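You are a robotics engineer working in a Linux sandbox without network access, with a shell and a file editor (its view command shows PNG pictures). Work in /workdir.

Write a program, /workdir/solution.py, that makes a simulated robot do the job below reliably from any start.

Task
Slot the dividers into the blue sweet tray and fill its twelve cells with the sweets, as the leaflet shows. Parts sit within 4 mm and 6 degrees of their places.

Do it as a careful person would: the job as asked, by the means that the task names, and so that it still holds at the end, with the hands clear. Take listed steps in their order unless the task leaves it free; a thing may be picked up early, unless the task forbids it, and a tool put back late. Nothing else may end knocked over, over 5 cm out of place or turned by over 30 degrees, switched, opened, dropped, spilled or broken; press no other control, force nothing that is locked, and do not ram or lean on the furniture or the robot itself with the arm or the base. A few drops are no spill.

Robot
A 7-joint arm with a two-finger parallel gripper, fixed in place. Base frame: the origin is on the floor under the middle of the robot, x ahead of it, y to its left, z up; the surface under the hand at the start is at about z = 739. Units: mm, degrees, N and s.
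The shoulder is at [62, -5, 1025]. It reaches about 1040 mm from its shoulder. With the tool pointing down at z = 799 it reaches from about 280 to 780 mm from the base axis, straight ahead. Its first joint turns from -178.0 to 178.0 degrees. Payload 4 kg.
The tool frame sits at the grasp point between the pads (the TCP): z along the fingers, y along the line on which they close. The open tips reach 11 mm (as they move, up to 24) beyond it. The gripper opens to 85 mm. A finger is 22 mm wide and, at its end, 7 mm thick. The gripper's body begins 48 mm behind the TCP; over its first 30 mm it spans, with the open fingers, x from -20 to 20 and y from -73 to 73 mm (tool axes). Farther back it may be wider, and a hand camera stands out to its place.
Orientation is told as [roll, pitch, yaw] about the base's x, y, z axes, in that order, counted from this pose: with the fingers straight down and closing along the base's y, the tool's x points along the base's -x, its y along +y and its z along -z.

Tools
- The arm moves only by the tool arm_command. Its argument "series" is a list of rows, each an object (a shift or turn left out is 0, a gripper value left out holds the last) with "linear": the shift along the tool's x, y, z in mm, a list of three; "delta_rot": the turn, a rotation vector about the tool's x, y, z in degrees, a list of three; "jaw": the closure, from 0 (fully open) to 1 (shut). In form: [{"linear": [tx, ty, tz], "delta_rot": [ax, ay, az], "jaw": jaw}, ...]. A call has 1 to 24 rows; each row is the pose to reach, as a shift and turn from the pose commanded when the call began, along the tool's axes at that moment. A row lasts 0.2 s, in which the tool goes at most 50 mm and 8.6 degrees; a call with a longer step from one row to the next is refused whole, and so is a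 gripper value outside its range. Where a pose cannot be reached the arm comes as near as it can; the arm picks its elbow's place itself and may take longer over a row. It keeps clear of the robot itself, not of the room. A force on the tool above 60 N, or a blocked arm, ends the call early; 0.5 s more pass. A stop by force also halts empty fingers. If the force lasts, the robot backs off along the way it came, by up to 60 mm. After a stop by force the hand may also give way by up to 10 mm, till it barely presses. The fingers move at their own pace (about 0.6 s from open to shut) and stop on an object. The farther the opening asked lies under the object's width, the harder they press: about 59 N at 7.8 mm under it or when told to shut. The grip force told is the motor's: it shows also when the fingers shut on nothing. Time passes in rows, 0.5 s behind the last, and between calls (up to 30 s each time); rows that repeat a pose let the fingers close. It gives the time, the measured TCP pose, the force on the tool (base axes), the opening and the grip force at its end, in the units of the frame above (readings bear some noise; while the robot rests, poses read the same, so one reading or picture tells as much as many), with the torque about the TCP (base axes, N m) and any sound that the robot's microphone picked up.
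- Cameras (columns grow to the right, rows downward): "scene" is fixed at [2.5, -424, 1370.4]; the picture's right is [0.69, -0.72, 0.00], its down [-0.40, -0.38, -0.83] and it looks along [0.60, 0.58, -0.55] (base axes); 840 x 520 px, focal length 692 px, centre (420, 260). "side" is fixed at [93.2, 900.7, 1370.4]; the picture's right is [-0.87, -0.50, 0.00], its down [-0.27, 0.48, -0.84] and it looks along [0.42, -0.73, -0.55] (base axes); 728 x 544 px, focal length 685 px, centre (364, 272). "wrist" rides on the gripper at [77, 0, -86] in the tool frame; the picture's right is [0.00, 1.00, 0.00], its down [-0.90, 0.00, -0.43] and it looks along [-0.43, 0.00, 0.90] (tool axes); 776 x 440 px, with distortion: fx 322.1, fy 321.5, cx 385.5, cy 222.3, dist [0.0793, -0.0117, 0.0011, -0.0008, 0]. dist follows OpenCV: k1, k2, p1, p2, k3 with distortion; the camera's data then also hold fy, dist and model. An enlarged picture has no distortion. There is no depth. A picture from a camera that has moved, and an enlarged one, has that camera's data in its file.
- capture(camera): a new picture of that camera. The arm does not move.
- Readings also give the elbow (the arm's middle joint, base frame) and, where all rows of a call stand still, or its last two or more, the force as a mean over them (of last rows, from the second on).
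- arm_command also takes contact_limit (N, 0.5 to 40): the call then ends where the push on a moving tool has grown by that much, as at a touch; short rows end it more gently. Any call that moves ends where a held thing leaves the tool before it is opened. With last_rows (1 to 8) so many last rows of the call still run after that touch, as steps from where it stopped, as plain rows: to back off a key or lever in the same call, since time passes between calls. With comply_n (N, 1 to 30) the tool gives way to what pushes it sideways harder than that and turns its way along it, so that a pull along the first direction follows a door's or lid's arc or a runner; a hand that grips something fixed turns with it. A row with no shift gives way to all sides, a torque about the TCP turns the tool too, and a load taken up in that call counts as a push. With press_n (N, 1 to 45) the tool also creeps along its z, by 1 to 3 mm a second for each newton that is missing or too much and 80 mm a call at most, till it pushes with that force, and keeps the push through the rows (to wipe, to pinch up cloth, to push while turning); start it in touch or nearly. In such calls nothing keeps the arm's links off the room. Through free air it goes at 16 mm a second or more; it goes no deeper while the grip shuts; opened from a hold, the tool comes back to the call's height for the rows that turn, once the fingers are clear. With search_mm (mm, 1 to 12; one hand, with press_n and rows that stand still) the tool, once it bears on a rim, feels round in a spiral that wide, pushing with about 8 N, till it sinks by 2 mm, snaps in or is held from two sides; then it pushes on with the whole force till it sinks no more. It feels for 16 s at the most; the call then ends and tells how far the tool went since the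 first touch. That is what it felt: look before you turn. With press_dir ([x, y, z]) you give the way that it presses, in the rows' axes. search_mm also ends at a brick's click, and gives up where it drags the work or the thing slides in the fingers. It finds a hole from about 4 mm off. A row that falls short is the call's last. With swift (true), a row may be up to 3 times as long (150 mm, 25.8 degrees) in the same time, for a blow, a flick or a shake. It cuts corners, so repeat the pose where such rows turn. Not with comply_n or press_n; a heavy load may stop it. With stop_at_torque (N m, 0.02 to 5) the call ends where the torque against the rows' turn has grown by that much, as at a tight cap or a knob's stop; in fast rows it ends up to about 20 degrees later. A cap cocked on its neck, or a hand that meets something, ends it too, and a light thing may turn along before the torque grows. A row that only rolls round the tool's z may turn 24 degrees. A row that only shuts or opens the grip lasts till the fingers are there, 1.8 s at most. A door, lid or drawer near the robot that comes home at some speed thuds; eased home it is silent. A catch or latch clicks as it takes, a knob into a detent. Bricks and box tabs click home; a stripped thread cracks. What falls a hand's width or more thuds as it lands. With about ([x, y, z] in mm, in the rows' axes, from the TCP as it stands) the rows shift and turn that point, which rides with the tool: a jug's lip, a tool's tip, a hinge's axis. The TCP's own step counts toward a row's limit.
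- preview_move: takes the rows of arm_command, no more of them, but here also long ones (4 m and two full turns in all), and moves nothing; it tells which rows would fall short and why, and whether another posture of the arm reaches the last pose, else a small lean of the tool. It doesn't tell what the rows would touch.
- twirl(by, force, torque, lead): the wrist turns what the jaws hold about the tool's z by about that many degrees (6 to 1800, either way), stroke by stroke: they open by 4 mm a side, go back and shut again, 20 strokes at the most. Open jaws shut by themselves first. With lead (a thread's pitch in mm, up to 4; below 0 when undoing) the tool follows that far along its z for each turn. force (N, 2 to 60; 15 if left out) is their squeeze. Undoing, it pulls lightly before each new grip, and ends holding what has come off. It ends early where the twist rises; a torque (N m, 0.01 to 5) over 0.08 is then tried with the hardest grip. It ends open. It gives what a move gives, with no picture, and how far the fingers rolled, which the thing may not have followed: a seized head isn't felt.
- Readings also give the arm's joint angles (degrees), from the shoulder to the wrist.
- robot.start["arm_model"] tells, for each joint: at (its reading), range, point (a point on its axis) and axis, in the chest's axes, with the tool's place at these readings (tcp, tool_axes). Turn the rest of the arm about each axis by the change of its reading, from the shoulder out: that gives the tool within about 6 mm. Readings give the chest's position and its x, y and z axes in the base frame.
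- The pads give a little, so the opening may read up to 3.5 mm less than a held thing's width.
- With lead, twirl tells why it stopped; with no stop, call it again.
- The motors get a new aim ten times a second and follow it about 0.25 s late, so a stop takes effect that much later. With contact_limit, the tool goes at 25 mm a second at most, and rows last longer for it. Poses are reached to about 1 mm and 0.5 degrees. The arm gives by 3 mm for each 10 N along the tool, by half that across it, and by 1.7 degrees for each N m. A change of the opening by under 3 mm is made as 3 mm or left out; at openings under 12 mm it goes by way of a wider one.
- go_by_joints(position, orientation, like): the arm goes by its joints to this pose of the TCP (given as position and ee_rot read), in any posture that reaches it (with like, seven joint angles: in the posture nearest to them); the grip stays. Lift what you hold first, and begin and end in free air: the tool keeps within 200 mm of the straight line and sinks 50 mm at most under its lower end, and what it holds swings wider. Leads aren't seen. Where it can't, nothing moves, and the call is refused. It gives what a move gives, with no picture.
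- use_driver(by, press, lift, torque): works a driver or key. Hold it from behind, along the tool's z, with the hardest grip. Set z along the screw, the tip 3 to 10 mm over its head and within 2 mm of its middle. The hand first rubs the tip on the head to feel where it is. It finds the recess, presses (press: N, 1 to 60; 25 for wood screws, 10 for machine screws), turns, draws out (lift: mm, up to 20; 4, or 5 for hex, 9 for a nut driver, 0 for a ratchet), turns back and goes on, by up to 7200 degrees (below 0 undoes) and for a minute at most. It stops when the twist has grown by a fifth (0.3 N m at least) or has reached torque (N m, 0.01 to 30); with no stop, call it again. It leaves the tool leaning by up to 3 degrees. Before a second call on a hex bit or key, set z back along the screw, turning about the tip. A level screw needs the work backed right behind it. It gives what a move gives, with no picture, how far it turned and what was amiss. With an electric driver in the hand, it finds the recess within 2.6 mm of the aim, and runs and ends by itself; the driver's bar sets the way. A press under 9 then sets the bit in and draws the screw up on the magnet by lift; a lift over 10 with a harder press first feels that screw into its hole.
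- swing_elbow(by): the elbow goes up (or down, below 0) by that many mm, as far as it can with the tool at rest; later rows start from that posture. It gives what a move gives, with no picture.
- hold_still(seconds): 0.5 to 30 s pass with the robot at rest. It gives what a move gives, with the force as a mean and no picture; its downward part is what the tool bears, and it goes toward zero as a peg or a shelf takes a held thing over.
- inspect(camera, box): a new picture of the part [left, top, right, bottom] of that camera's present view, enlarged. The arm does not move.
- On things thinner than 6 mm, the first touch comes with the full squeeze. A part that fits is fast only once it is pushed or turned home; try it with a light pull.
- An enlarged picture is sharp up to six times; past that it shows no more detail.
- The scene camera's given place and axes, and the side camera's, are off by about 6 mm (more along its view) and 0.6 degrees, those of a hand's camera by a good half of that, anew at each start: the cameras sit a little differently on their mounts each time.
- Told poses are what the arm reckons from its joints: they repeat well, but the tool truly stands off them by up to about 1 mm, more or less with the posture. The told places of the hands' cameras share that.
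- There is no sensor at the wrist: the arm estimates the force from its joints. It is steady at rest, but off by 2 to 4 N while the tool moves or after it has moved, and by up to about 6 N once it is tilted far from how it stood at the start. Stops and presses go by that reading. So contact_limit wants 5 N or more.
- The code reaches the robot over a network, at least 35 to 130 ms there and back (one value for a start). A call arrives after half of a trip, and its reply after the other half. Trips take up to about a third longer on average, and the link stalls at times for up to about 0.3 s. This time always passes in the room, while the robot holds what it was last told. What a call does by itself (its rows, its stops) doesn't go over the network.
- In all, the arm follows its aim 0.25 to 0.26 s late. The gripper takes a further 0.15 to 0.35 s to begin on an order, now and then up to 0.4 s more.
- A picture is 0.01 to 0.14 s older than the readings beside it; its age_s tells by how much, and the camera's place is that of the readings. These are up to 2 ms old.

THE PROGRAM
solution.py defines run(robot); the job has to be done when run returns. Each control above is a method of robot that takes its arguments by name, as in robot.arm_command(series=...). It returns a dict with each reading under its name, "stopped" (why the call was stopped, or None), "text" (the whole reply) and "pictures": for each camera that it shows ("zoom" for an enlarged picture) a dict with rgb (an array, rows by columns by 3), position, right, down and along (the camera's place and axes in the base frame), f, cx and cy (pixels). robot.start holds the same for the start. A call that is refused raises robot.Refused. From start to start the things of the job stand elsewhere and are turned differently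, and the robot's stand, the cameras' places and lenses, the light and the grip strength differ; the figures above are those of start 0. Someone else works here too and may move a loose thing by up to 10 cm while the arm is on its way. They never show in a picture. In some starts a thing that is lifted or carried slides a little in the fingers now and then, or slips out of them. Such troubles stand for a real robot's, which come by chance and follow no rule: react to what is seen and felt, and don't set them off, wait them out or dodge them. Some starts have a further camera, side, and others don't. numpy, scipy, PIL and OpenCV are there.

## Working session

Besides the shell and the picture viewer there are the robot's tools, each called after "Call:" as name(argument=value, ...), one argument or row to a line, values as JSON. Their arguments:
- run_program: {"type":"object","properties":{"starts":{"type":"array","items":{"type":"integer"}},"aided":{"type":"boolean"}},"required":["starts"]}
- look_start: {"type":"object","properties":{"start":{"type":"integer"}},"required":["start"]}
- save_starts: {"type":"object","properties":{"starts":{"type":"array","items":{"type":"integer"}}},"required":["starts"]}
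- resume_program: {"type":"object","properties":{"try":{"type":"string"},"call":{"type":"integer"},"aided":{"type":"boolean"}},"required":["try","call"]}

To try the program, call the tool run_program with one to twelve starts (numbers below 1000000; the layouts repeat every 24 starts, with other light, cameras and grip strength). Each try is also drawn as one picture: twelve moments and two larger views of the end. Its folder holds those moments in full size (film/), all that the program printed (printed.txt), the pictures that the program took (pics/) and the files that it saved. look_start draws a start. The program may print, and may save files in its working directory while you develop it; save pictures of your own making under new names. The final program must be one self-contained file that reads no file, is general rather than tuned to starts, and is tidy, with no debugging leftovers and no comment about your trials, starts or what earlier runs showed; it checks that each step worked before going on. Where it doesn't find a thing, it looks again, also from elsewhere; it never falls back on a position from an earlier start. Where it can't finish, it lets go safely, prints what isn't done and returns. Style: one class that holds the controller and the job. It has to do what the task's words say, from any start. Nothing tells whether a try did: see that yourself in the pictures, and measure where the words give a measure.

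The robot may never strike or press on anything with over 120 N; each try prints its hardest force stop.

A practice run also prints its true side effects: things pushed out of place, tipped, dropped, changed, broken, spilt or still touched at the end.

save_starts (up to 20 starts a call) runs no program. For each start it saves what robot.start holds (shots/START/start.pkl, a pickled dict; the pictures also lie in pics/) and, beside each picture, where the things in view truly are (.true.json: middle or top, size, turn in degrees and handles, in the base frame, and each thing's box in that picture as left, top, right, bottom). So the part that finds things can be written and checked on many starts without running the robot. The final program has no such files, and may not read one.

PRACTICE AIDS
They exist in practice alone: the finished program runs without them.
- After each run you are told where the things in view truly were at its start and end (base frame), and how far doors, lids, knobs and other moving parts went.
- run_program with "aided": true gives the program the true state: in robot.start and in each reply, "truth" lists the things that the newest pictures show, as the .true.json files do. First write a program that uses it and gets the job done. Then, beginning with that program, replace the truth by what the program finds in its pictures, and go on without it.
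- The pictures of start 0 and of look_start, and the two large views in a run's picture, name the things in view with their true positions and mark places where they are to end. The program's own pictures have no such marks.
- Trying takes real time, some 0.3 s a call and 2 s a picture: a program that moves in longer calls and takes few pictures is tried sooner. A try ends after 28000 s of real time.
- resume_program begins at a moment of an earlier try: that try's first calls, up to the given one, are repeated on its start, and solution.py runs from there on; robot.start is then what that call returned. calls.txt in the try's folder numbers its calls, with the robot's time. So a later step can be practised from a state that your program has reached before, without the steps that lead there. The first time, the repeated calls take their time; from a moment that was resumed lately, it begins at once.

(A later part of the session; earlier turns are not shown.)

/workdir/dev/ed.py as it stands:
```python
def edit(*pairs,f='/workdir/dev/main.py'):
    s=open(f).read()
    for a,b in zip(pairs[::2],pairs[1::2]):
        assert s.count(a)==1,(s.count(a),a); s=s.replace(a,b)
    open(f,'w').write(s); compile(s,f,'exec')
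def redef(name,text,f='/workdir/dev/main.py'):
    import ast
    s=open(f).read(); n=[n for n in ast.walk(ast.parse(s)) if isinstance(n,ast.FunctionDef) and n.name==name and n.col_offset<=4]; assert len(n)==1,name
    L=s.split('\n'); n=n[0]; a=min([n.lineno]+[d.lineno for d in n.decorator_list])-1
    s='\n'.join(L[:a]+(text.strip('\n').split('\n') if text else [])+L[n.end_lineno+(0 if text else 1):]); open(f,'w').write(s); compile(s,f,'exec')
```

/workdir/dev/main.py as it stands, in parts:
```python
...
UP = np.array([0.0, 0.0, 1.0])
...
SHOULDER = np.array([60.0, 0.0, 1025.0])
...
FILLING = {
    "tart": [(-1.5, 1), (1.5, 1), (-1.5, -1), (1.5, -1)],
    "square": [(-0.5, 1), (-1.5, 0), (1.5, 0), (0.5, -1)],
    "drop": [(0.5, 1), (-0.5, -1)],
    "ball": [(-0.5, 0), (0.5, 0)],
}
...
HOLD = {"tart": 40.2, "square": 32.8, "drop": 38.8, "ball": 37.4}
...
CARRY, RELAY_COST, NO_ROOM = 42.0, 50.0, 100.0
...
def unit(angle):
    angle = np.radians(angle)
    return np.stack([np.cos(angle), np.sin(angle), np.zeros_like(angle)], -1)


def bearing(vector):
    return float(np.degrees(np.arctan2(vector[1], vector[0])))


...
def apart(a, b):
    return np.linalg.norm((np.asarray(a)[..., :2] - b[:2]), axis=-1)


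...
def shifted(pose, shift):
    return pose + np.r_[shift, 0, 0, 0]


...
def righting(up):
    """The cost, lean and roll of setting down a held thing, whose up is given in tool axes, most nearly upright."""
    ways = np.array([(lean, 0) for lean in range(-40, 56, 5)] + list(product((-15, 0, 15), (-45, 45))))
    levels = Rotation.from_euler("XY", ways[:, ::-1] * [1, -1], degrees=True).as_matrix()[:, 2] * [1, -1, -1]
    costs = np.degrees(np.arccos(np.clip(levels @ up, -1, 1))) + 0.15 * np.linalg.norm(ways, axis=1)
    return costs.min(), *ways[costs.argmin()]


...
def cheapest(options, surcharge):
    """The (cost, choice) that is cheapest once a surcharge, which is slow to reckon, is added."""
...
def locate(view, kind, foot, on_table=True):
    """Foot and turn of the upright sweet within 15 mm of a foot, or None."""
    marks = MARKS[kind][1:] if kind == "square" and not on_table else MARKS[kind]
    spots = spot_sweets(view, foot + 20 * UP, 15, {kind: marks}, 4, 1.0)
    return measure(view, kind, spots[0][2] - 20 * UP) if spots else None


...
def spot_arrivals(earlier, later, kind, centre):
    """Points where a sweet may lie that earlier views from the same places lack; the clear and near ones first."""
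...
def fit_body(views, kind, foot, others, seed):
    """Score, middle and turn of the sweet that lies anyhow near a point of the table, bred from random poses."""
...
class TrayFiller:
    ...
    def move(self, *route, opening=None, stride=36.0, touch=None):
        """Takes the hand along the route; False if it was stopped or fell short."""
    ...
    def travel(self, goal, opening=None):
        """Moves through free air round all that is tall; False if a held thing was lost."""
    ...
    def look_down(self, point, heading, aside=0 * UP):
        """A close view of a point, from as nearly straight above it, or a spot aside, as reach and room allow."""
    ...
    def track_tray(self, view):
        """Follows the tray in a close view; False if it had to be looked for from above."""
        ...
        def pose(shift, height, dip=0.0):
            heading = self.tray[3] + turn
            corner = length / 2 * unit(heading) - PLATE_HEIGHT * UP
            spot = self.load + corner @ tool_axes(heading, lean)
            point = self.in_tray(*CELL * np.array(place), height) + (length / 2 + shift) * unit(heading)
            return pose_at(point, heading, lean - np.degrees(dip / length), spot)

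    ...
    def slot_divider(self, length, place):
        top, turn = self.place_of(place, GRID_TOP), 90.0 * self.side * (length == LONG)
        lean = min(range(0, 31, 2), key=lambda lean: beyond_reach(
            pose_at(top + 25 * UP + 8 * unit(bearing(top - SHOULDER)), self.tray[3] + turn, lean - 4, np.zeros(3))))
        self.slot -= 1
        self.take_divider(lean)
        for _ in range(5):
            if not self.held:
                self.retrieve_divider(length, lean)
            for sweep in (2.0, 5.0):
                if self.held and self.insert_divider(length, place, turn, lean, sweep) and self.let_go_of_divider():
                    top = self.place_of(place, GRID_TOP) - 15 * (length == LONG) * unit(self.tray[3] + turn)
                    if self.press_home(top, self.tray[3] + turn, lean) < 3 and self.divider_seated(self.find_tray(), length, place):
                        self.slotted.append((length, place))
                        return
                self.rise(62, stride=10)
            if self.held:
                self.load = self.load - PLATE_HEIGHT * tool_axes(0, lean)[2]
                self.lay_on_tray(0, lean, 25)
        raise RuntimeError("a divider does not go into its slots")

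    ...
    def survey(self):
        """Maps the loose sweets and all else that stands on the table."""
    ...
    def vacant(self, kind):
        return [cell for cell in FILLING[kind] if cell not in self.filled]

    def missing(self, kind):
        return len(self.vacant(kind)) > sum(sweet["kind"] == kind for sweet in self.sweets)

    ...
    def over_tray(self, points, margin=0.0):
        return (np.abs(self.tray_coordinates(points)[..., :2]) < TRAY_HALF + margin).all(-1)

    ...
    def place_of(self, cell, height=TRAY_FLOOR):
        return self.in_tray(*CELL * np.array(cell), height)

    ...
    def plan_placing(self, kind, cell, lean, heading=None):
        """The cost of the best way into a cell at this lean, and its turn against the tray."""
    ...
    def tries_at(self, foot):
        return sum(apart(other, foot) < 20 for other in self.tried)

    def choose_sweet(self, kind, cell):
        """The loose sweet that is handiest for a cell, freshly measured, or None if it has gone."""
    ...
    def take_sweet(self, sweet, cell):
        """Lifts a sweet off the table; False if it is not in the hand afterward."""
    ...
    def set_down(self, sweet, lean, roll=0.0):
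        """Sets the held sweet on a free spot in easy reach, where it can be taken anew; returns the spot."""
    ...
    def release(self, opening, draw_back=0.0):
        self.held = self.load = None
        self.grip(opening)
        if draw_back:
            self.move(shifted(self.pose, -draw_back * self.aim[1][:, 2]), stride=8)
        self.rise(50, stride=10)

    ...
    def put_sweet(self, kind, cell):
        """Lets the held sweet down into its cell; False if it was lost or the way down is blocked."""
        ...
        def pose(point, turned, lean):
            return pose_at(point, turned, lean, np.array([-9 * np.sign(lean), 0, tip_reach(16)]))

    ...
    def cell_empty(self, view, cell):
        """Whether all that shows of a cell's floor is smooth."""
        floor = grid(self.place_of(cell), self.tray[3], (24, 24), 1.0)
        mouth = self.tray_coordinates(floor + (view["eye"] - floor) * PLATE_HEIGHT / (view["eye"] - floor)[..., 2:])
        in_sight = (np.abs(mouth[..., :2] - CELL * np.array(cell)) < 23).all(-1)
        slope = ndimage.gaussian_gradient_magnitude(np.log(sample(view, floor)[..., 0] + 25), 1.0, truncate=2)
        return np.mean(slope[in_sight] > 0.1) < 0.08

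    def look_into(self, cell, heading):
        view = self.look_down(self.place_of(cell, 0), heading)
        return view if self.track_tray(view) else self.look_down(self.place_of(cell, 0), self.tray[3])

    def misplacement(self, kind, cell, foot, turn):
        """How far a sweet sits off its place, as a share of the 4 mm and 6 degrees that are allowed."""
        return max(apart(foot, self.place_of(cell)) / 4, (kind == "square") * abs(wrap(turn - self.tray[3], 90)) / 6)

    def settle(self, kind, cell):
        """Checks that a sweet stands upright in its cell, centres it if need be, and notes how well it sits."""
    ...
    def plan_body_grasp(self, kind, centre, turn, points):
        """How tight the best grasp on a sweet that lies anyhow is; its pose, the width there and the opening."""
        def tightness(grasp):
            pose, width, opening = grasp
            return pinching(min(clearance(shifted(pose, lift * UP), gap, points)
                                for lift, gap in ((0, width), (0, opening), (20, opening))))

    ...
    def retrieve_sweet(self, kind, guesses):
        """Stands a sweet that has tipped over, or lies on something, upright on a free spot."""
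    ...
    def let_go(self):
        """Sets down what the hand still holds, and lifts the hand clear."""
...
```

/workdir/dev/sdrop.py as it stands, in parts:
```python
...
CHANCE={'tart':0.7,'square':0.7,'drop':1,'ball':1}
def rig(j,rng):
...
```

```bash
cd /workdir; sed -n 1260,1702p dev/main.py
```

```text
        raise RuntimeError("a divider that has fallen could not be picked up")

    # ------------------------------------------------------------ sweets

    def survey(self):
        """Maps the loose sweets and all else that stands on the table."""
        self.rise(60)
        sightings, cloud, views = [], [], []
        right, ahead = unit(self.tray[3] - 90), unit(self.tray[3])
        for side, depth, lean in ((1, -200, 10), (1, 0, 33), (-1, 0, 33), (-1, -200, 10)):
            pose = into_reach(pose_at(self.in_tray(250 * side, depth, 360), self.tray[3], lean, CAMERA), 45)
            for shift in (-55 * side * right, 0 * UP, (45 if depth else -45) * ahead):
                self.travel(shifted(pose, shift), WIDE_OPEN if self.opening < WIDE_OPEN else None)
                views.append(self.look())
                sightings += spot_sweets(views[-1], np.r_[views[-1]["eye"][:2], self.tray[2] + 20], 220)
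            points, eye = relief([views[-2], views[-3], views[-1]], self.tray[2], self.tray[3]), views[-2]["eye"]
            behind = eye + (points - eye) * (eye[2] - self.tray[2] - TRAY_HEIGHT) / (eye[2] - points[:, 2:])
            cloud.append(points[~self.over_tray(behind, 6)])
        self.surveys[1:], self.sweets = [views], []
        for score, kind, point in sorted(sightings, key=lambda sighting: (sighting[1] == "square") - sighting[0]):
            alike = [other for _, sort, other in sightings if sort == kind and apart(other, point) < 12]
            if score > 0.45 and len(alike) > 1:
                self.note_sweet(kind, np.median(alike, 0) - 20 * UP)
        self.map_clutter(np.vstack(cloud))

    def map_clutter(self, cloud):
        """Keeps the points that are on neither tray nor sweets, filled in downward and up the leaflets."""
        cloud = cloud[(cKDTree(cloud).query_ball_point(cloud, 10, return_length=True) > 20) & ~self.over_tray(cloud, 6)]
        for sweet in self.sweets:
            cloud = cloud[apart(cloud, sweet["foot"]) > 31]
        cloud[:, 2] = np.maximum(cloud[:, 2] - self.tray[2], 8)
        leaflets = cloud[cloud[:, 2] > np.where(self.tray_coordinates(cloud)[:, 1] > 100, 60, 100)]
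        cloud = np.vstack([cloud] + [leaflets + up * (UP + 0.45 * unit(self.tray[3])) for up in range(20, 200, 20)])
        cloud = np.unique(np.round(cloud / 4), axis=0) * 4
        cloud = np.vstack([cloud - down * UP for down in (0, 15, 30, 45)])
        cloud = cloud[(cloud[:, 2] > 0) & (cloud[:, 2] < 300)]
        self.clutter = cloud[np.unique(np.round(cloud / 7), axis=0, return_index=True)[1]] + self.tray[2] * UP

    def vacant(self, kind):
        return [cell for cell in FILLING[kind] if cell not in self.filled]

    def missing(self, kind):
        return len(self.vacant(kind)) > sum(sweet["kind"] == kind for sweet in self.sweets)

    def note_sweet(self, kind, foot):
        if self.missing(kind) and not self.over_tray(foot) and all(apart(sweet["foot"], foot) > 25 for sweet in self.sweets):
            self.sweets.append({"kind": kind, "foot": foot, "turn": 0.0})

    def over_tray(self, points, margin=0.0):
        return (np.abs(self.tray_coordinates(points)[..., :2]) < TRAY_HALF + margin).all(-1)

    def obstacles(self, sweet):
        """Points on all that the hand has to miss as it takes this sweet."""
        points = [self.clutter]
        for height in (8, 20, 31):
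            points.append(frame(self.in_tray(0, 0, height), self.tray[3], TRAY_HALF))
            points += [other["foot"] + height * UP + 23 * unit(np.arange(0, 360, 15.0))
                       for other in self.sweets if other is not sweet]
        return np.vstack(points)

    def place_of(self, cell, height=TRAY_FLOOR):
        return self.in_tray(*CELL * np.array(cell), height)

    def cell_pose(self, cell, turn, lean, foot):
        """The pose that holds a sweet over its place, as deep in the cell as the fingers go."""
        pose = pose_at(self.place_of(cell), self.tray[3] + turn, lean, foot)
        shoulder = np.array([-7.4 * np.sign(lean), 0, tip_reach(40) - THIN_TIP])
        pose[2] = pose_at(self.place_of(cell, GRID_TOP + 1.5), 0, lean, shoulder)[2]
        return pose

    def plan_placing(self, kind, cell, lean, heading=None):
        """The cost of the best way into a cell at this lean, and its turn against the tray."""
        options = []
        for turn in (0, -90, 90) if kind == "square" else (-45, 45, -135, 135):
            pose = self.cell_pose(cell, turn, lean, foot_in_hand(kind, lean))
            swing = 0 if heading is None else abs(pose[3] - heading)
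            options.append((strain(pose) + crowding(clearance(pose, LET_GO[kind], self.clutter)) + 0.06 * swing, turn))
        return min(options)

    def plan_grasp(self, sweet, cell):
        """The pose that takes a sweet with most room, if possible so that it can go on to the cell."""
        kind, foot = sweet["kind"], sweet["foot"]
        points, out = self.obstacles(sweet), bearing(foot - SHOULDER)
        points = points[apart(points, foot) < 300]
        options = []
        for lean in range(-10, 56, 5):
            spot, placing = foot_in_hand(kind, lean), min(self.plan_placing(kind, cell, lean)[0], RELAY_COST)
            for heading in out + np.arange(-90, 91, 15.0) + wrap(sweet["turn"] - out, 15):
                pose = pose_at(foot, heading, lean, spot)
                if beyond_reach(pose) < 9:
                    options.append((strain(pose) + 0.4 * abs(lean - 8) + placing + 3 * (span(sweet, pose) - WIDTH[kind]), pose))
        if not options:
            raise RuntimeError(f"a {kind} lies out of reach")
        return cheapest(options, lambda pose: crowding(
            min(clearance(shifted(pose, up * UP), span(sweet, pose) + 10, points) for up in (0, 40))))[1]

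    def tries_at(self, foot):
        return sum(apart(other, foot) < 20 for other in self.tried)

    def choose_sweet(self, kind, cell):
        """The loose sweet that is handiest for a cell, freshly measured, or None if it has gone."""
        def cost(sweet):
            return apart(sweet["foot"], self.place_of(cell)) + 500 * self.tries_at(sweet["foot"])

        sweet = min((sweet for sweet in self.sweets if sweet["kind"] == kind), key=cost, default=None)
        if sweet is None:
            return None
        self.tried.append(sweet["foot"])
        view = self.look_down(sweet["foot"], bearing(sweet["foot"] - SHOULDER))
        found = locate(view, kind, sweet["foot"])
        if found is None:
            return None
        sweet["foot"], sweet["turn"] = found
        for score, other, point in spot_sweets(view, sweet["foot"] + 20 * UP, 100):
            if score > 0.8:
                self.note_sweet(other, point - 20 * UP)
        return sweet

    def take_sweet(self, sweet, cell):
        """Lifts a sweet off the table; False if it is not in the hand afterward."""
        kind, pose, tries = sweet["kind"], self.plan_grasp(sweet, cell), self.tries_at(sweet["foot"])
        self.travel(shifted(pose, (40 + OVERLAP[kind] - RIM[kind]) * UP), opening=span(sweet, pose) + 10)
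        if not self.move(pose, touch=6, stride=5):
            return False
        found = measure(self.look(), kind, sweet["foot"], sweet["turn"])
        if (found is None or apart(found[0], sweet["foot"]) > 4) and tries < 2:
            return False
        self.pinch(HOLD[kind] - 1.2 * min(tries - 1, 3))
        self.held, self.load = kind, foot_in_hand(kind, pose[4])
        return self.move(shifted(pose, CARRY * UP), stride=10) and self.holding()

    def pinch(self, least):
        """Closes the jaws step by step till they squeeze, or reach the least opening, and lets them come to rest."""
        for opening in np.arange(least, max(self.opening - 3, least + 1), 3.2)[::-1]:
            self.grip(opening)
            if self.reading["grasp_force"] > 3 and self.reading["opening"] > opening + 1:
                break
        self.reading = self.robot.hold_still(seconds=2.5)

    def follow_load(self, view):
        """Follows a sweet that slides along the pads; False if it is not seen between them."""
        position, axes = self.hand()
        foot = position + axes @ self.load
        found = measure(view, self.held, foot, self.pose[3])
        if found:
            ray = found[0] + OUTLINES[self.held][2] * UP - view["eye"]
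            slid = found[0] - foot
            self.load = self.load + (slid - ray * (slid @ ray) / (ray @ ray)) @ axes * [1, 0, 1]
        return found is not None

    def holding(self, view=None):
        """Whether the load is still in the hand. A tart is too soft to be felt."""
        if self.held == "divider":
            there = self.reading["opening"] > 1.2 and self.reading["grasp_force"] > 1.5
        else:
            seen = self.follow_load(view or self.look())
            there = self.reading["grasp_force"] > 1.5 or (seen and self.held == "tart")
        if not there:
            self.held = self.load = None
        return there

    def set_down(self, sweet, lean, roll=0.0):
        """Sets the held sweet on a free spot in easy reach, where it can be taken anew; returns the spot."""
        points, options = self.obstacles(sweet), []
        for foot in grid(self.in_tray(0, -90, 0), self.tray[3], (320, 140), 20.0).reshape(-1, 3):
            if not self.over_tray(foot, 30) and apart(foot, self.pose) < 350:
                for turn in (-80, -40, 0, 40, 80):
                    pose = pose_at(foot, bearing(foot - SHOULDER) + turn, lean, self.load, roll)
                    options.append((strain(pose) + 0.3 * max(apart(foot, SHOULDER) - 720, 0) + 0.04 * apart(foot, self.pose), pose))
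        pose = cheapest(options, lambda pose: crowding(clearance(pose, self.opening + 14, points, self.load) - 8))[1]
        foot = pose[:3] + tool_axes(*pose[3:]) @ self.load
        if self.travel(shifted(pose, CARRY * UP)):
            self.move(shifted(pose, UP), touch=6, stride=5)
        self.release(self.opening + 14, abs(roll))
        return foot

    def release(self, opening, draw_back=0.0):
        self.held = self.load = None
        self.grip(opening)
        if draw_back:
            self.move(shifted(self.pose, -draw_back * self.aim[1][:, 2]), stride=8)
        self.rise(50, stride=10)

    def carry_to(self, kind, cell, lean):
        """Brings the held sweet over its cell, with the camera inside the rim; False if it was lost."""
        turn = self.plan_placing(kind, cell, lean, self.pose[3])[1]
        pose = pose_at(self.place_of(cell, CARRY), self.tray[3] + turn, lean, self.load)
        right, ahead, _ = self.tray_coordinates(pose[:3] + tool_axes(*pose[3:]) @ CAMERA)
        inside = np.clip([right, ahead], 20 - TRAY_HALF, TRAY_HALF - 20)
        return self.travel(into_reach(shifted(pose, self.in_tray(*inside, 0) - self.in_tray(right, ahead, 0)), -5))

    def put_sweet(self, kind, cell):
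        """Lets the held sweet down into its cell; False if it was lost or the way down is blocked."""
        lean = self.pose[4]
        for again in (False, True):
            if not self.carry_to(kind, cell, lean):
                return False
            view = self.look()
            if not self.holding(view):
                return False
            if again or self.track_tray(view):
                break
        turn = 45 * round((self.pose[3] - self.tray[3]) / 45)
        pose = self.cell_pose(cell, turn, lean, self.load)
        if not self.move(np.r_[pose[:2], self.pose[2] - 4, pose[3:]], stride=12):
            return False
        for _ in range(2):
            self.move(pose, touch=6, stride=5)
            if not self.held or self.hand()[0][2] > pose[2] + 4:
                return False
            self.follow_load(self.look())
            pose = self.cell_pose(cell, turn, lean, self.load)
            if apart(pose, self.hand()[0]) < 1.2:
                break
        self.release(LET_GO[kind])
        return True

    def nudge(self, kind, top, shift, twist=0.0):
        """Slides and turns a sweet with the fingertips on its top: by touch, or by height if it is soft."""
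        heading = self.tray[3] + wrap(bearing(shift) + 90 - self.tray[3], 180)

        def pose(point, turned, lean):
            return pose_at(point, turned, lean, np.array([-9 * np.sign(lean), 0, tip_reach(16)]))

        turned, lean = min(product((heading, self.tray[3]), range(0, 51, 5)),
                           key=lambda way: strain(pose(top, *way)) + way[1] + 0.1 * abs(way[0] - heading))
        first = pose(top, turned, lean)
        self.travel(shifted(first, 15 * UP), opening=16)
        self.move(shifted(first, 2 * UP), touch=5, stride=4)
        touched = not self.move(shifted(first, (-3.5 if kind == "tart" else -9) * UP), touch=5, stride=1)
        depth = first[2] - self.pose[2] + 1.2 * touched
        self.move(shifted(first, -depth * UP), pose(top + shift - depth * UP, turned + twist, lean), stride=1.5)
        self.rise(50, stride=10)

    def cell_empty(self, view, cell):
        """Whether all that shows of a cell's floor is smooth."""
        floor = grid(self.place_of(cell), self.tray[3], (24, 24), 1.0)
        mouth = self.tray_coordinates(floor + (view["eye"] - floor) * PLATE_HEIGHT / (view["eye"] - floor)[..., 2:])
        in_sight = (np.abs(mouth[..., :2] - CELL * np.array(cell)) < 23).all(-1)
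        slope = ndimage.gaussian_gradient_magnitude(np.log(sample(view, floor)[..., 0] + 25), 1.0, truncate=2)
        return np.mean(slope[in_sight] > 0.1) < 0.08

    def look_into(self, cell, heading):
        view = self.look_down(self.place_of(cell, 0), heading)
        return view if self.track_tray(view) else self.look_down(self.place_of(cell, 0), self.tray[3])

    def misplacement(self, kind, cell, foot, turn):
        """How far a sweet sits off its place, as a share of the 4 mm and 6 degrees that are allowed."""
        return max(apart(foot, self.place_of(cell)) / 4, (kind == "square") * abs(wrap(turn - self.tray[3], 90)) / 6)

    def settle(self, kind, cell):
        """Checks that a sweet stands upright in its cell, centres it if need be, and notes how well it sits."""
        self.filled.pop(cell, None)
        for nudges in range(5):
            found = locate(self.look_into(cell, self.pose[3]), kind, self.place_of(cell), False)
            if found is None:
                return False
            off = self.misplacement(kind, cell, *found)
            if off < 0.7 or nudges == 4:
                self.filled[cell] = off
                return True
            self.nudge(kind, found[0] + HEIGHT[kind] * UP, self.place_of(cell) - found[0],
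                       (kind == "square") * wrap(self.tray[3] - found[1], 90))

    def check_cells(self, kinds):
        """Looks into all cells and settles the sweets of these kinds; returns where something lies amiss."""
        doubtful = []
        for side in (-1, 1):
            view = self.look_into((side, 0), self.tray[3])
            for kind, cell in ((kind, cell) for kind in FILLING for cell in FILLING[kind] if cell[0] * side > 0):
                found = cell in self.filled and locate(view, kind, self.place_of(cell), False)
                if self.misplacement(kind, cell, *found) > 0.8 if found else cell in self.filled or not self.cell_empty(view, cell):
                    doubtful.append((kind, cell))
        return [self.place_of(cell) for kind, cell in doubtful if not (kind in kinds and self.settle(kind, cell))]

    def fill(self, kind):
        """Puts a sweet into the next empty cell for its kind."""
        vacant = self.vacant(kind)
        for attempt in range(1, 11):
            cell = self.vacant(kind)[0]
            sweet = self.choose_sweet(kind, cell)
            if sweet and self.take_sweet(sweet, cell):
                if self.opening > HOLD[kind] or self.plan_placing(kind, cell, self.pose[4])[0] > RELAY_COST * attempt:
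                    sweet["foot"] = self.set_down(sweet, self.pose[4])
                    continue
                self.sweets = [other for other in self.sweets if other is not sweet]
                if self.put_sweet(kind, cell) and self.settle(kind, cell):
                    return
                self.let_go()
            elif sweet:
                self.release(self.opening + 12)
            self.take_stock(kind)
            if len(self.vacant(kind)) < len(vacant):
                return
        raise RuntimeError(f"a {kind} could not be put in its cell")

    # ------------------------------------------------------------ a sweet that has fallen

    def take_stock(self, kind):
        """Finds out anew where the sweets are, and gets back one of this kind that cannot be taken as it lies."""
        self.survey()
        awkward = [sweet["foot"] for sweet in self.sweets if sweet["kind"] == kind and self.tries_at(sweet["foot"]) > 2]
        self.sweets = [sweet for sweet in self.sweets if not any(sweet["foot"] is foot for foot in awkward[:1])]
        if self.missing(kind):
            amiss = self.check_cells([kind])
            new = [point for point in spot_arrivals(self.surveys[0], self.surveys[-1], self.in_tray(0, -80, 15))
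                   if not self.over_tray(point, 5) and all(apart(sweet["foot"], point) > 22 for sweet in self.sweets)]
            if self.missing(kind):
                self.retrieve_sweet(kind, awkward[:1] + amiss + new[:3])

    def find_body(self, kind, guesses):
        """Middle and turn of a sweet that lies anyhow near one of the guesses, or None."""
        known = [sweet["foot"] for sweet in self.sweets] + [self.place_of(cell) for cell in self.filled]
        for guess in guesses:
            foot, out = np.r_[guess[:2], self.tray[2]], bearing(guess - SHOULDER)
            views = [self.look_down(foot, out, 60 * unit(out + turn)) for turn in (120, 0, -120)]
            if self.over_tray(foot):
                self.track_tray(min(views, key=lambda view: apart(view["eye"], self.tray)))
            score, *body = max((fit_body(views, kind, foot, known, seed) for seed in range(3)), key=lambda fit: fit[0])
            if score > 0.55:
                return body
        return None

    def plan_body_grasp(self, kind, centre, turn, points):
        """How tight the best grasp on a sweet that lies anyhow is; its pose, the width there and the opening."""
        def tightness(grasp):
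            pose, width, opening = grasp
            return pinching(min(clearance(shifted(pose, lift * UP), gap, points)
                                for lift, gap in ((0, width), (0, opening), (20, opening))))

        skin, options = centre + turn.apply(shape(kind, 2000)[1]), []
        for heading, lean in product(bearing(centre - SHOULDER) + np.arange(-105, 106, 5.0), (-40, -30, -15, 0, 8, 15, 30, 40, 50)):
            axes = tool_axes(heading, lean)
            x, y, z = np.abs(turn.inv().apply(axes[:, 1]))
            skew = np.degrees(np.arccos(min(max(x, y, z) if kind == "square" else max(np.hypot(x, y), z), 1)))
            cost = strain(pose_at(centre, heading, lean, 15 * UP)) + 1.5 * skew + 0.6 * righting(turn.apply(UP) @ axes)[0]
            for aim in (centre, centre + 6 * UP):
                _, across, along = ((skin - aim) @ axes)[np.abs((skin - aim) @ axes[:, 0]) < 11].T
                for overlap in np.arange(5.5, 11 - along.min(), 2.5):
                    width, higher = (np.ptp(across[along < along.min() + overlap - back]) for back in (1, 4.5))
                    pose = pose_at(aim, heading, lean, (tip_reach(width) - along.min() - overlap) * UP)
                    options += [(cost + 300 / overlap + 4 * (width - higher) ** 2 - slack, (pose, width, width + slack))
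                                for slack in (10, 4, 1) if width - higher < 5]
        grasp = cheapest(options, tightness)[1]
        return tightness(grasp), grasp

    def retrieve_sweet(self, kind, guesses):
        """Stands a sweet that has tipped over, or lies on something, upright on a free spot."""
        for _ in range(8):
            body = self.find_body(kind, guesses)
            if body is None:
                return
            centre, turn = body
            skin, foot, guesses = centre + turn.apply(shape(kind)[1]), np.r_[centre[:2], self.tray[2]], [centre]
            upright = turn.apply(UP)[2] > 0.97 and skin[:, 2].min() < foot[2] + 8
            if upright and self.adopt(kind, foot, bearing(turn.apply(unit(0.0)))):
                return
            things, floors = self.surroundings(skin)
            points = np.vstack([things[apart(things, centre) < things[:, 2] - foot[2] + 110], floors[apart(floors, centre) < 45]])
            cost, (pose, width, opening) = self.plan_body_grasp(kind, centre, turn, points)
            shifts = grid(0 * UP, 0.0, (14, 14), 0.5).reshape(-1, 3)
            shift = shifts[cKDTree(things[:, :2]).query((centre + shifts)[:, :2])[0].argmax()]
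            if cost > NO_ROOM and np.linalg.norm(shift) > 2:
                self.nudge(kind, np.r_[centre[:2], skin[:, 2].max()], shift)
                continue
            self.travel(shifted(pose, 40 * UP), opening=opening)
            if self.move(pose, touch=6, stride=4) or self.pose[2] < pose[2] + 3:
                self.pinch(width - 3.8 if kind == "tart" else width - 14)
                guesses.insert(0, self.stand_up(kind, centre, turn))
            self.rise(60, stride=10)
        raise RuntimeError(f"a {kind} that has fallen could not be set upright")

    def adopt(self, kind, foot, turn):
        """Takes an upright sweet as it stands, if that is in a cell of its own or on the table."""
        for cell in self.vacant(kind):
            if self.misplacement(kind, cell, foot, turn) < 0.7:
                self.filled[cell] = 0.7
                return True
        if self.over_tray(foot) or self.tries_at(foot) > 2:
            return False
        self.note_sweet(kind, foot)
        self.clutter = self.clutter[apart(self.clutter, foot) > 31]
        return True

    def stand_up(self, kind, centre, turn):
        """Lifts the sweet between the pads and sets it down as upright as the hand allows; returns where."""
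        position, axes = self.hand()
        _, lean, roll = righting(turn.apply(UP) @ axes)
        corners, level = turn.apply(shape(kind)[0]) @ axes, tool_axes(0, lean, roll)[2]
        self.held, self.load = kind, (centre - position) @ axes + ((corners @ level).min() - abs(roll) / 8) * level
        self.move(shifted(self.pose, (CARRY + 15) * UP), stride=8)
        if self.held:
            return self.set_down(None, lean, roll)
        self.release(self.opening + 12)
        return centre

    # ------------------------------------------------------------ the job

    def let_go(self):
        """Sets down what the hand still holds, and lifts the hand clear."""
        if self.held:
            self.rise(CARRY + 20, stride=10)
        if self.held == "divider":
            self.load = self.load - PLATE_HEIGHT * tool_axes(0, self.pose[4])[2]
            self.lay_on_tray(0, self.pose[4], 25)
        elif self.held:
            self.set_down(None, self.pose[4])
        self.rise(50)

    def undone(self):
        """What is left of the job, in words."""
        left = [f"{len(DIVIDERS) - len(self.slotted)} dividers to slot in"] * (len(self.slotted) < len(DIVIDERS))
        left += [f"{len(self.vacant(kind))} {kind}s to put in" for kind in FILLING if self.vacant(kind)]
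        return left + [f"a {kind} to centre" for kind in FILLING for cell in FILLING[kind] if self.filled.get(cell, 0) > 1]

    def work(self):
        if not any(self.calibrate() for _ in range(3)):
            raise RuntimeError("the tray could not be measured")
        for length, place in DIVIDERS:
            self.slot_divider(length, (self.side * place[0], place[1]))
        self.surveys.clear()
        self.survey()
        for _ in range(3):
            for kind in FILLING:
                while self.vacant(kind):
                    self.fill(kind)
            if not self.check_cells(FILLING):
                break
        self.find_tray()

    def run(self):
        try:
            self.work()
        except (RuntimeError, self.robot.Refused) as trouble:
            print(f"Stopped: {trouble}.")
            if self.mount.any():
                with suppress(RuntimeError, self.robot.Refused):
                    self.let_go()
        print("Not done: " + ", ".join(self.undone()) if self.undone() else "The tray is filled.")


def run(robot):
    TrayFiller(robot).run()
```

```bash
cd /workdir; cat dev/dbg.py; echo ------; cat dev/sdrop.py; echo ------; cat dev/whole.py; echo -----; cat dev/E; echo ----; cat dev/ed.py; echo; cat dev/rv.py; ls runs | tail -15
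```

```text
import sys,time,pickle,traceback,functools
import numpy as np, main
from main import *
np.set_printoptions(precision=1,suppress=True,linewidth=250)
cv2.setNumThreads(1)
T0=time.time(); LIMIT=1500
FULL=[0]
LOG=open('log.txt','w'); depth=[0]; hush=[0]
def say(*a): print(' '*depth[0]+' '.join(fmt(x) for x in a),file=LOG,flush=True)
def fmt(x):
    if isinstance(x,dict): return 'view' if 'rgb' in x else '{'+' '.join(fmt(v) for v in x.values())+'}'
    if isinstance(x,Rotation): u=x.apply(UP); return f'R{np.degrees(np.arccos(u[2])):.0f}/{bearing(u):.0f}'+(' '+' '.join(f'{q:.2f}' for q in x.as_rotvec()) if FULL[0] else '')
    if isinstance(x,(tuple,list)): return '('+' '.join(fmt(v) for v in x)+')'
    if isinstance(x,np.ndarray): return str(x.round(1)) if x.size<8 else f'<{len(x)}>'
    if isinstance(x,(float,np.floating)): return f'{x:.3g}' if abs(x)<10 else f'{x:.1f}'
    return str(x)
class Spy:
    def __init__(s,r): s.r=r; s.start=r.start; s.Refused=r.Refused; s.n=0; s.job=None; s.old=None
    def __getattr__(s,name):
        def call(**k):
            if time.time()-T0>LIMIT: raise TimeoutError('practice time limit')
            r=getattr(s.r,name)(**k); s.n+=name!='preview_move'
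            if 'position' in r:
                say(f'#{s.n}',name[:3],len(k.get('series',[])),'t',r['time_s'],np.array(r['position']),'F',np.array(r['ft_force']),'op',r['opening'],r['grasp_force'],'j',np.array(r['joint angles']).astype(int),('STOP '+r['stopped'][:45]) if r['stopped'] else '',*['SHORT '+l for l in r['text'].split('\n') if 'out of reach' in l],*['SOUND '+l for l in r['text'].split('\n') if 'sound' in l or 'heard' in l])
            elif name in('capture','inspect'):
                say(f'#{s.n}',name,k['camera']); s.truth(r)
                j=s.job; pickle.dump(dict(pic={k:(v if k!='rgb' else cv2.imencode('.png',v)[1]) for k,v in list(r['pictures'].values())[0].items()},hand=j.hand(),opening=j.reading['opening'],mount=j.mount,tray=j.tray,load=j.load,truth=r.get('truth')),open(f'v{s.n}.pkl','wb')) if KEEP else 0
            return r
        return call
    def truth(s,r):
        T=r.get('truth'); j=s.job
        if not T: return
        p,R=j.hand(); s.T=T
        for t in T:
            c=np.array(t['centre'])
            if 'tray' in t['name']: s.tray=t
            elif j.load is not None and np.linalg.norm(c-p)<42: say('   HELD',t['name'],(c-p)@R,'tilt',t['tilt'],'yaw',wrap(t['yaw']-j.pose[3],90))
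KEEP=False; LEAF='misplacement plan_body_grasp pinch fit_plate pinch_divider let_go_of_divider measure well_placed plan_grasp holding fit_divider spot_rack'.split()
def trace(f,name):
    @functools.wraps(f)
    def g(*a,**k):
        name in LEAF or say('>',name,*[x for x in a if not isinstance(x,TrayFiller)]); depth[0]+=1
        hush[0]+=name=='spot_plate'
        try: r=f(*a,**k)
        finally: depth[0]-=1; hush[0]-=name=='spot_plate'
        j=a[0]; ex=[]
        if name in('track_tray','find_tray','calibrate'):
            ex=[j.tray]; t=j.robot.__dict__.get('tray')
            if t: ex+=['err',j.tray-np.r_[t['centre'][:2],t['foot_top_z'][0],t['yaw']+90]]
        if name=='holding': ex=['load',j.load]
        if name=='survey': ex=[len(j.sweets),[(s['kind'],j.tray_coordinates(s['foot'])[:2].astype(int)) for s in j.sweets],len(j.clutter)]; pickle.dump((j.clutter,j.sweets,j.tray),open('survey.pkl','wb'))
        if name=='plan_grasp': ex=['room',clearance(r,span(a[1],r)+10,j.obstacles(a[1])),'turn',r[3]-bearing(r[:3]-SHOULDER)]
        if name=='misplacement': ex=[j.tray_coordinates(a[3])[:2]-CELL*np.array(a[2])]
        if name=='misplacement' and j.robot.__dict__.get('T'):
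            t=j.robot.tray; A=np.array([unit(t['yaw']),unit(t['yaw']+90),UP]); c=np.array(t['centre'])
            e=[(A@(x['centre']-c)-[*CELL*np.array(a[2]),0],x['tilt'],wrap(x['yaw']-t['yaw'],90)) for x in j.robot.T if a[1] in x['name']]; ex+=[a[1],a[2],'TRUE',*[x for x in e if np.abs(x[0]).max()<35]]
        if name=='find_plate' and j.robot.__dict__.get('T'):
            t=min((t for t in j.robot.T if 'divider' in t['name']),key=lambda t:np.linalg.norm(t['centre']-r[:3])+abs(wrap(t['yaw']-r[3],180))); ex=['tray',j.tray_coordinates(r[:3]),'err',r[:3]-t['centre'],wrap(r[3]-t['yaw'],180),'tilt',t['tilt']]
        if name=='find_body' and r and j.robot.__dict__.get('T'):
            t=min((t for t in j.robot.T if a[1] in t['name']),key=lambda t:np.linalg.norm(t['centre']-r[0]),default=None); ex=['at',j.tray_coordinates(r[0])]+(['err',r[0]-t['centre'],'tilt',t['tilt']] if t and apart(t['centre'],r[0])<25 else [])
        if name=='measure' and r: ex=['off',(r[0]-a[2])]
        FULL[0]=name=='fit_body'
        if name!='fit_plate' or not hush[0]: say('<',name,r,*ex)
        return r
    return g
QUIET='vacant missing look_into undone work in_rack off_centre plan_face_grasp sight_divider standing_edges look_round surroundings plan_edge_grasp tries_at follow_load cell_empty hand hand_pose move arrived grip rise view_of look look_closer look_from in_tray tray_coordinates over_tray obstacles span run travel cell_pose plan_placing place_of note_sweet squeezing look_down carry_to release'.split()
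def go(robot,body=None,keep=False):
    global KEEP; KEEP=keep
    for n,f in list(vars(TrayFiller).items()):
        if callable(f) and not isinstance(f,staticmethod) and not n.startswith('_') and n not in QUIET: setattr(TrayFiller,n,trace(f,n))
    for n in ('fit_divider','spot_rack','measure','fit_plate','spot_plate','fit_body'): setattr(main,n,trace(getattr(main,n),n))
    spy=Spy(robot); job=spy.job=TrayFiller(spy); t0=time.time()
    try: body(job) if body else job.run()
    except Exception: say(traceback.format_exc()); print(traceback.format_exc()[-200:])
    print('real',round(time.time()-t0),'cpu',round(time.process_time()))
------
import sys; sys.path.insert(0,'/workdir/dev')
import numpy as np
CHANCE={'tart':0.7,'square':0.7,'drop':1,'ball':1}
def rig(j,rng):
    from dbg import say
    st={'d':None}; real=j.robot.r.arm_command
    class R:
        def __getattr__(s,n): return getattr(base,n)
        def arm_command(s,series,**k):
            if st['d'] is not None and j.held:
                ds=[np.linalg.norm((j.aim[1]@r.get('linear',[0,0,0]))[:2]) for r in series]
                if ds[-1]>25:
                    i=min(int(np.searchsorted(ds,st['d'])),len(series)-2); st['d']=None
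                    rows=[dict(r) for r in series[:i+3]]
                    for r in rows[i:]: r['jaw']=1-(j.opening+14)/85
                    say('DROP',ds[i],'of',ds[-1]); real(series=rows); r=real(series=[{'jaw':1-j.opening/85}]); r['stopped']='the held thing left the tool'; return r
            return real(series=series,**k)
    base=j.robot.r; j.robot.r=R(); return st
def body(j):
    from dbg import say
    rng=np.random.default_rng(); st=rig(j,rng); fill=j.fill
    def f(kind):
        st['d']=rng.uniform(20,120) if rng.random()<CHANCE[kind] else None
        try: fill(kind)
        except RuntimeError as e: say('FAIL',str(e)); print(e); j.let_go(); j.filled[j.vacant(kind)[0]]=2; j.check_cells=lambda kinds,c=j.check_cells: c(kinds) if len(kinds)==1 else []
    j.fill=f; j.run()
def run(robot):
    import dbg; dbg.go(robot,body,True)
------
import sys; sys.path.insert(0,'/workdir/dev')
def body(j):
    from dbg import FILLING, DIVIDERS, say
    any(j.calibrate() for _ in range(3))
    for l,p in DIVIDERS: j.slot_divider(l,(j.side*p[0],p[1]))
    j.survey()
    for kind, cells in FILLING.items():
        for cell in cells:
            try: j.fill(kind, cell)
            except RuntimeError as e: say('FAIL',str(e)); print(e)
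    j.find_tray()
def run(robot):
    import dbg; dbg.go(robot,body,True)
-----
#!/bin/bash
python /workdir/dev/ev.py "$@" | sed 's/ T(\(-\?[0-2]\.[0-9]*\),\(-\?[0-2]\.[0-9]*\)\( y-\?[0-3][.0-9]*\)\?)/ ok/g; s/|[12][48] p[-0-9.]* //g; s/ LEFT\[put_swee\]@[0-9]* notput@[0-9]*//g; s/survey/S/g; s/stand_ set_do/up/g; s/ D[0-9]* S ok/ ./g'
----
def edit(*pairs,f='/workdir/dev/main.py'):
    s=open(f).read()
    for a,b in zip(pairs[::2],pairs[1::2]):
        assert s.count(a)==1,(s.count(a),a); s=s.replace(a,b)
    open(f,'w').write(s); compile(s,f,'exec')
def redef(name,text,f='/workdir/dev/main.py'):
    import ast
    s=open(f).read(); n=[n for n in ast.walk(ast.parse(s)) if isinstance(n,ast.FunctionDef) and n.name==name and n.col_offset<=4]; assert len(n)==1,name
    L=s.split('\n'); n=n[0]; a=min([n.lineno]+[d.lineno for d in n.decorator_list])-1
    s='\n'.join(L[:a]+(text.strip('\n').split('\n') if text else [])+L[n.end_lineno+(0 if text else 1):]); open(f,'w').write(s); compile(s,f,'exec')

import sys,pickle,glob,time; sys.path.insert(0,'/workdir/dev')
from main import *
np.set_printoptions(precision=2,suppress=True,linewidth=200)
def rv(run,n,blank=True):
    d=pickle.load(open(f'/workdir/runs/{run}/v{n}.pkl','rb')); p=d['pic']; p['rgb']=cv2.imdecode(p['rgb'],1)
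    v=make_view(p,d['mount'] if np.linalg.norm(p['position']-d['hand'][0])<200 else np.zeros(6))
    if blank: blank_hand(v,*d['hand'],d['opening'],1.0)
    return v,d
def save(name,im): cv2.imwrite(f'/workdir/dev/{name}.png',np.nan_to_num(im,nan=0).clip(0,255).astype(np.uint8)[:,:,::-1])
def show(items,cols=2,w=776):
    ims=[]
    for run,n in items:
        im=rv(run,n,False)[1]['pic']['rgb']; im=cv2.resize(im,(w,w*440//776),interpolation=cv2.INTER_AREA); cv2.putText(im,f'{run} {n}',(2,12),0,0.45,(255,255,0)); ims.append(im)
    ims+=[ims[0]*0]*(-len(ims)%cols); save('a',np.vstack([np.hstack(ims[i:i+cols]) for i in range(0,len(ims),cols)]))
if __name__=='__main__':
    show([(sys.argv[1],int(n)) for n in sys.argv[4:]],int(sys.argv[2]),int(sys.argv[3]))
033_start211
034_start212
034_start213
034_start214
034_start215
034_start216
034_start217
034_start218
034_start219
035_start220
035_start221
035_start222
035_start223
035_start224
035_start225
```

```bash
cd /workdir/dev; cp main.py main_v5.py; cat > /tmp/e1.py <<'EOF'
import sys; sys.path.insert(0,'/workdir/dev')
from ed import *
redef('check_cells','''
    def as_expected(self, view, kind, cell):
        """Whether a cell that was filled shows its sweet well placed, and any other its bare floor."""
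        if cell not in self.filled:
            return self.cell_empty(view, cell)
        found = locate(view, kind, self.place_of(cell), False)
        return found is not None and self.misplacement(kind, cell, *found) < 0.8

    def check_cells(self, kinds):
        """Looks into all cells and settles the sweets of these kinds; returns where something lies amiss."""
        doubtful = []
        for side in (-1, 1):
            view = self.look_into((side, 0), self.tray[3])
            doubtful += [(kind, cell) for kind in FILLING for cell in FILLING[kind]
                         if cell[0] * side > 0 and not self.as_expected(view, kind, cell)]
        return [self.place_of(cell) for kind, cell in doubtful if not (kind in kinds and self.settle(kind, cell))]
''')
redef('fill','''
    def bring_sweet(self, kind, cell):
        """Brings a sweet into a cell, by way of the table if it has to be taken anew; False if that failed."""
        for relays in range(3):
            sweet = self.choose_sweet(kind, cell)
            if sweet is None:
                return False
            if not self.take_sweet(sweet, cell):
                self.release(self.opening + 12)
                return False
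            if self.opening <= HOLD[kind] and self.plan_placing(kind, cell, self.pose[4])[0] <= RELAY_COST * (1 + relays):
                self.sweets = [other for other in self.sweets if other is not sweet]
                return self.put_sweet(kind, cell) and self.settle(kind, cell)
            sweet["foot"] = self.set_down(sweet, self.pose[4])
        return False

    def fill(self, kind):
        """Fills the empty cells for a kind of sweet."""
        setbacks = 0
        while self.vacant(kind):
            if not self.bring_sweet(kind, self.vacant(kind)[0]):
                setbacks += 1
                if setbacks > 12:
                    raise RuntimeError(f"a {kind} could not be put in its cell")
                self.let_go()
                self.take_stock(kind)
''')
redef('take_stock','''
    def take_stock(self, kind):
        """Finds out anew where the sweets are, and gets back one of this kind that cannot be taken as it lies."""
        last_held = np.r_[self.pose[:2], self.tray[2] + 15]
        amiss = self.check_cells([kind])
        self.survey()
        awkward = [sweet["foot"] for sweet in self.sweets if sweet["kind"] == kind and self.tries_at(sweet["foot"]) > 2]
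        self.sweets = [sweet for sweet in self.sweets if not any(sweet["foot"] is foot for foot in awkward)]
        new = [point for point in spot_arrivals(self.surveys[0], self.surveys[-1], kind, last_held)
               if not self.over_tray(point, 5) and all(apart(sweet["foot"], point) > 22 for sweet in self.sweets)]
        self.retrieve_sweet(kind, amiss + (awkward + new[:4]) * self.missing(kind))
''')
redef('find_body','''
    def find_body(self, kind, guesses):
        """Middle and turn of a sweet that lies anyhow near one of the guesses, or None."""
        known, fits = [sweet["foot"] for sweet in self.sweets] + [self.place_of(cell) for cell in self.filled], []
        for guess in guesses:
            foot, out = np.r_[guess[:2], self.tray[2]], bearing(guess - SHOULDER)
            views = [self.look_down(foot, out, 60 * unit(out + turn)) for turn in (120, 0, -120)]
            if self.over_tray(foot):
                self.track_tray(min(views, key=lambda view: apart(view["eye"], self.tray)))
            fits.append(max((fit_body(views, kind, foot, known, seed) for seed in range(3)), key=lambda fit: fit[0]))
            if fits[-1][0] > 0.62:
                break
        score, *body = max(fits, key=lambda fit: fit[0], default=[0])
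        return body if score > 0.5 else None
''')
edit('''            for kind in FILLING:
                while self.vacant(kind):
                    self.fill(kind)
''','''            for kind in FILLING:
                self.fill(kind)
''',
'''        self.tried.append(sweet["foot"])
        view = self.look_down(sweet["foot"], bearing(sweet["foot"] - SHOULDER))
        found = locate(view, kind, sweet["foot"])
        if found is None:
''','''        view = self.look_down(sweet["foot"], bearing(sweet["foot"] - SHOULDER))
        found = locate(view, kind, sweet["foot"])
        self.tried += [sweet["foot"]] * (1 if found else 2)
        if found is None:
''',
'''    def set_down(self, sweet, lean, roll=0.0):
''','''    def set_down(self, sweet, lean, roll=0.0, turns=(-80, -40, 0, 40, 80), within=720):
''',
'''                for turn in (-80, -40, 0, 40, 80):
''','''                for turn in turns:
''',
'''SHOULDER) - 720, 0)''','''SHOULDER) - within, 0)''',
'''        _, lean, roll = righting(turn.apply(UP) @ axes)
''','''        askew, lean, roll = righting(turn.apply(UP) @ axes)
''',
'''        if self.held:
            return self.set_down(None, lean, roll)
        self.release(self.opening + 12)
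        return centre
''','''        if not self.held:
            self.release(self.opening + 12)
            return centre
        # A sweet that has to be turned further goes near and sideways, where the hand can lean both ways.
        spot = self.set_down(None, lean, roll, (-80, 80), 600) if askew > 40 else self.set_down(None, lean, roll)
        self.tried = [foot for foot in self.tried if apart(foot, spot) > 40]
        return spot
''',
'''    def plan_body_grasp(self, kind, centre, turn, points):
''','''    def plan_body_grasp(self, kind, centre, turn, points, earlier):
''',
'''        grasp = cheapest(options, tightness)[1]
''','''        grasp = cheapest(options, lambda grasp: tightness(grasp) + 20 * sum(np.abs(grasp[0] - pose).max() < 12 for pose in earlier))[1]
''',
'''        for _ in range(8):
            body = self.find_body(kind, guesses)
''','''        grasps = []
        for _ in range(8):
            body = self.find_body(kind, guesses)
''',
'''self.plan_body_grasp(kind, centre, turn, points)
''','''self.plan_body_grasp(kind, centre, turn, points, grasps)
''',
'''            self.travel(shifted(pose, 40 * UP), opening=opening)
            if self.move(pose, touch=6, stride=4) or''','''            grasps.append(pose)
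            self.travel(shifted(pose, 40 * UP), opening=opening)
            if self.move(pose, touch=6, stride=4) or''')
EOF
python /tmp/e1.py
cat > whole.py <<'EOF'
import sys; sys.path.insert(0,'/workdir/dev')
def run(robot):
    import dbg; dbg.go(robot,None,True)
EOF
python - <<'EOF'
import sys; sys.path.insert(0,'/workdir/dev')
from ed import *
s=open('/workdir/dev/sdrop.py').read()
a=s.index('def body'); b=s.index('def run(')
s=s[:a]+'''def body(j):
    rng=np.random.default_rng(); st=rig(j,rng); bring=j.bring_sweet; seen=set()
    def f(kind,cell):
        st['d']=rng.uniform(20,120) if cell not in seen and rng.random()<CHANCE[kind] else None; seen.add(cell)
        r=bring(kind,cell); st['d']=None; return r
    j.bring_sweet=f; j.run()
'''+s[b:]
open('/workdir/dev/sdrop.py','w').write(s)
EOF
cat ev.py; df -h /workdir | tail -1; du -sh ../runs
```

```text
import sys,re,glob
for d in sorted(glob.glob(f'/workdir/runs/{sys.argv[1]}_start*'),key=lambda s:int(s.split('start')[-1])):
    if len(sys.argv)>2 and d.split('start')[-1] not in sys.argv[2:]: continue
    out=[];stack=[]
    for i,l in enumerate(open(d+'/log.txt'),1):
        s=l.strip()
        if s.startswith('> '):
            stack.append(s.split()[1])
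            if len(stack)==1 and stack[0] in('fill','slot_divider'): out.append('|'+s.split()[2][:2])
            if stack[-1] in ('survey','set_down','nudge','lay_on_tray','take_posture','push','stand_up'): out.append(stack[-1][:6])
        elif s.startswith('< '):
            n=s.split()[1]
            while n in stack and stack.pop()!=n: pass
            if n=='misplacement' and 'settle' in stack:
                m=re.search(r'TRUE \(\[\s*(\S+)\s+(\S+)\s+(\S+)\s*\] (\S+) (\S+)\)',s); out.append('FT'[float(s.split()[2])<0.7]+(f'({m[1]},{m[2]}'+(f' y{m[5]}' if 'square' in s else '')+(f' T{m[4]}' if m[4]!='0' else '')+')' if m else ''))
            if n=='take_sweet' and 'True' not in s: out.append(f'nottaken@{i}')
            if n=='choose_sweet' and 'None' in s: out.append(f'gone@{i}')
            if n in('take_by_faces','take_by_edges'): out.append(n[8:]+(f'NO@{i}' if 'False' in s or 'None' in s else ''))
            if n=='insert_divider' and 'True' not in s: out.append(f'notin@{i}')
            if n=='fit_plate' and stack[-1:]==['find_plate']: sc=s.split()[2][1:]
            if n=='find_plate': out.append(f'pl@{i}({sc},t'+s.split()[-1]+')')
            if n=='find_body':
                m=re.search(r'R(\d+)/.* at \[\s*(\S+)\s+(\S+)',s); out.append(f'B{m[1]}'+('c' if abs(float(m[2]))<125 and abs(float(m[3]))<95 else '')+('/'+s.split()[-1] if 'tilt' in s else '')+f'@{i}' if m else f'nobody@{i}')
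            if n=='back_in_rack': out.append('rack'+s.split()[2][0])
            if n=='press_home': out.append('p'+s.split()[2][:4])
            if n=='settle' and 'False' in s: out.append(f'empty@{i}')
            if n=='put_sweet' and 'False' in s: out.append(f'notput@{i}')
        elif s.startswith('DROP'): out.append('D'+s.split()[1].split('.')[0])
        elif s.startswith('RuntimeE'): out.append(s[13:60]+f'@{i}')
        elif s.startswith('FAIL'): out.append(f'FAIL@{i}'); stack=[]
        for k in('STOP','SOUND','SHORT'):
            if k in s and ' swi ' not in s and not (k=='STOP' and 'left' not in s and stack[-1:] in(['insert_divider'],['press_home'],['push'],['regrip'])): out.append((k if 'left' not in s or k!='STOP' else 'LEFT')+f'[{stack[-1][:8] if stack else ""}]@{i}')
    print(d.split('_')[-1],' '.join(out))
/dev/vda        252G   17G   65G  21% /
14G	../runs
```

```bash
cd /workdir; dev/L 035 224 512 548 170; python dev/rv.py 035_start224 1 776 285
```

```text
 #267 arm 7 [501.1 271.2 1010.4] F [0.5 -0.2 2.9] op 85.2 0.1 j [42 25 10 81 3 66 -46] 
 #268 cap
 #269 arm 3 [513.6 324.8 1010.4] F [-0.3 0.8 0.4] op 85.2 0 j [45 31 9 72 2 70 -50] 
 #270 cap
 #271 arm 3 [558.2 315. 1010.8] F [-0.9 -0.6 1.3] op 85.2 0.1 j [41 35 9 64 1 73 -45] 
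 #272 cap
 > map_clutter <52470>
 < map_clutter None
 < survey None 11 ((ball [-186 -88]) (ball [174 84]) (drop [-125 -274]) (tart [-64 -202]) (drop [217 -183]) (tart [197 -57]) (tart [284 -185]) (square [-198 -18]) (square
 < take_stock None
 > choose_sweet tart (1.5 1)
 #273 arm 18 [565.8 -142. 850.5] F [-2. -1.5 3.1] op 85.2 0.1 j [-12 33 4 103 -5 29 5] 
 #274 cap
 < measure ([616.4 -156.8 748.7] 0) off [0.1 -1. 0.]
 < choose_sweet {tart [616.4 -156.8 748.7] 0}
 > take_sweet {tart [616.4 -156.8 748.7] 0} (1.5 1)
 < plan_grasp [611.9 -155.6 782.8 -15. 15. 0.] room 9.37 turn 0.739
 #275 arm 6 [611.8 -155.5 812.6] F [-1. -0.2 3.3] op 54.0 0 j [-13 41 3 95 -6 28 6] 
 #276 arm 7 [611.4 -155.9 782.6] F [0.3 -0.8 2.7] op 54.0 0 j [-14 44 3 96 -6 24 6] 
 #277 cap
 < measure ([616.3 -156.6 748.7] 0) off [-0.1 0.1 0.]
 #278 arm 1 [611.5 -155.9 782.8] F [0.5 -0.8 2.8] op 50.1 0.1 j [-14 44 3 96 -6 24 6] 
 #279 arm 1 [611.5 -155.9 782.8] F [0.5 -0.7 2.7] op 47.2 0.2 j [-14 44 3 96 -6 24 6] 
 #280 arm 1 [611.5 -155.9 782.8] F [0.5 -0.3 2.7] op 43.2 0.3 j [-14 44 3 96 -6 24 6] 
 #281 arm 1 [611.8 -155.9 782.9] F [0.6 0.2 0.5] op 40.8 0.1 j [-14 44 3 96 -6 24 6] STOP stopped in row 1: the held thing left the too
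 #282 arm 1 [611.8 -155.9 783.] F [0.6 0.1 0.6] op 40.8 0.2 j [-13 44 3 96 -6 24 6] 
 #283 hol 0 [611.9 -156. 783.] F [0.6 0.3 0.4] op 40.4 0 j [-14 44 3 96 -6 24 6] 
 < pinch None
 #284 arm 6 [611.7 -155.5 824.7] F [0.9 -0.7 0.6] op 40.8 0.1 j [-13 40 4 94 -5 30 5] 
 #285 cap
 < measure None
 < holding False load None
 < take_sweet False
 #286 arm 1 [611.6 -155.6 824.6] F [0.9 -0.7 0.6] op 52.4 0.1 j [-13 40 4 94 -5 30 5] 
 > take_stock tart
 > survey
 #287 arm 2 [611.4 -155.8 831.1] F [-0.2 -1.3 2.2] op 52.4 0 j [-13 39 4 94 -5 31 5] 
```

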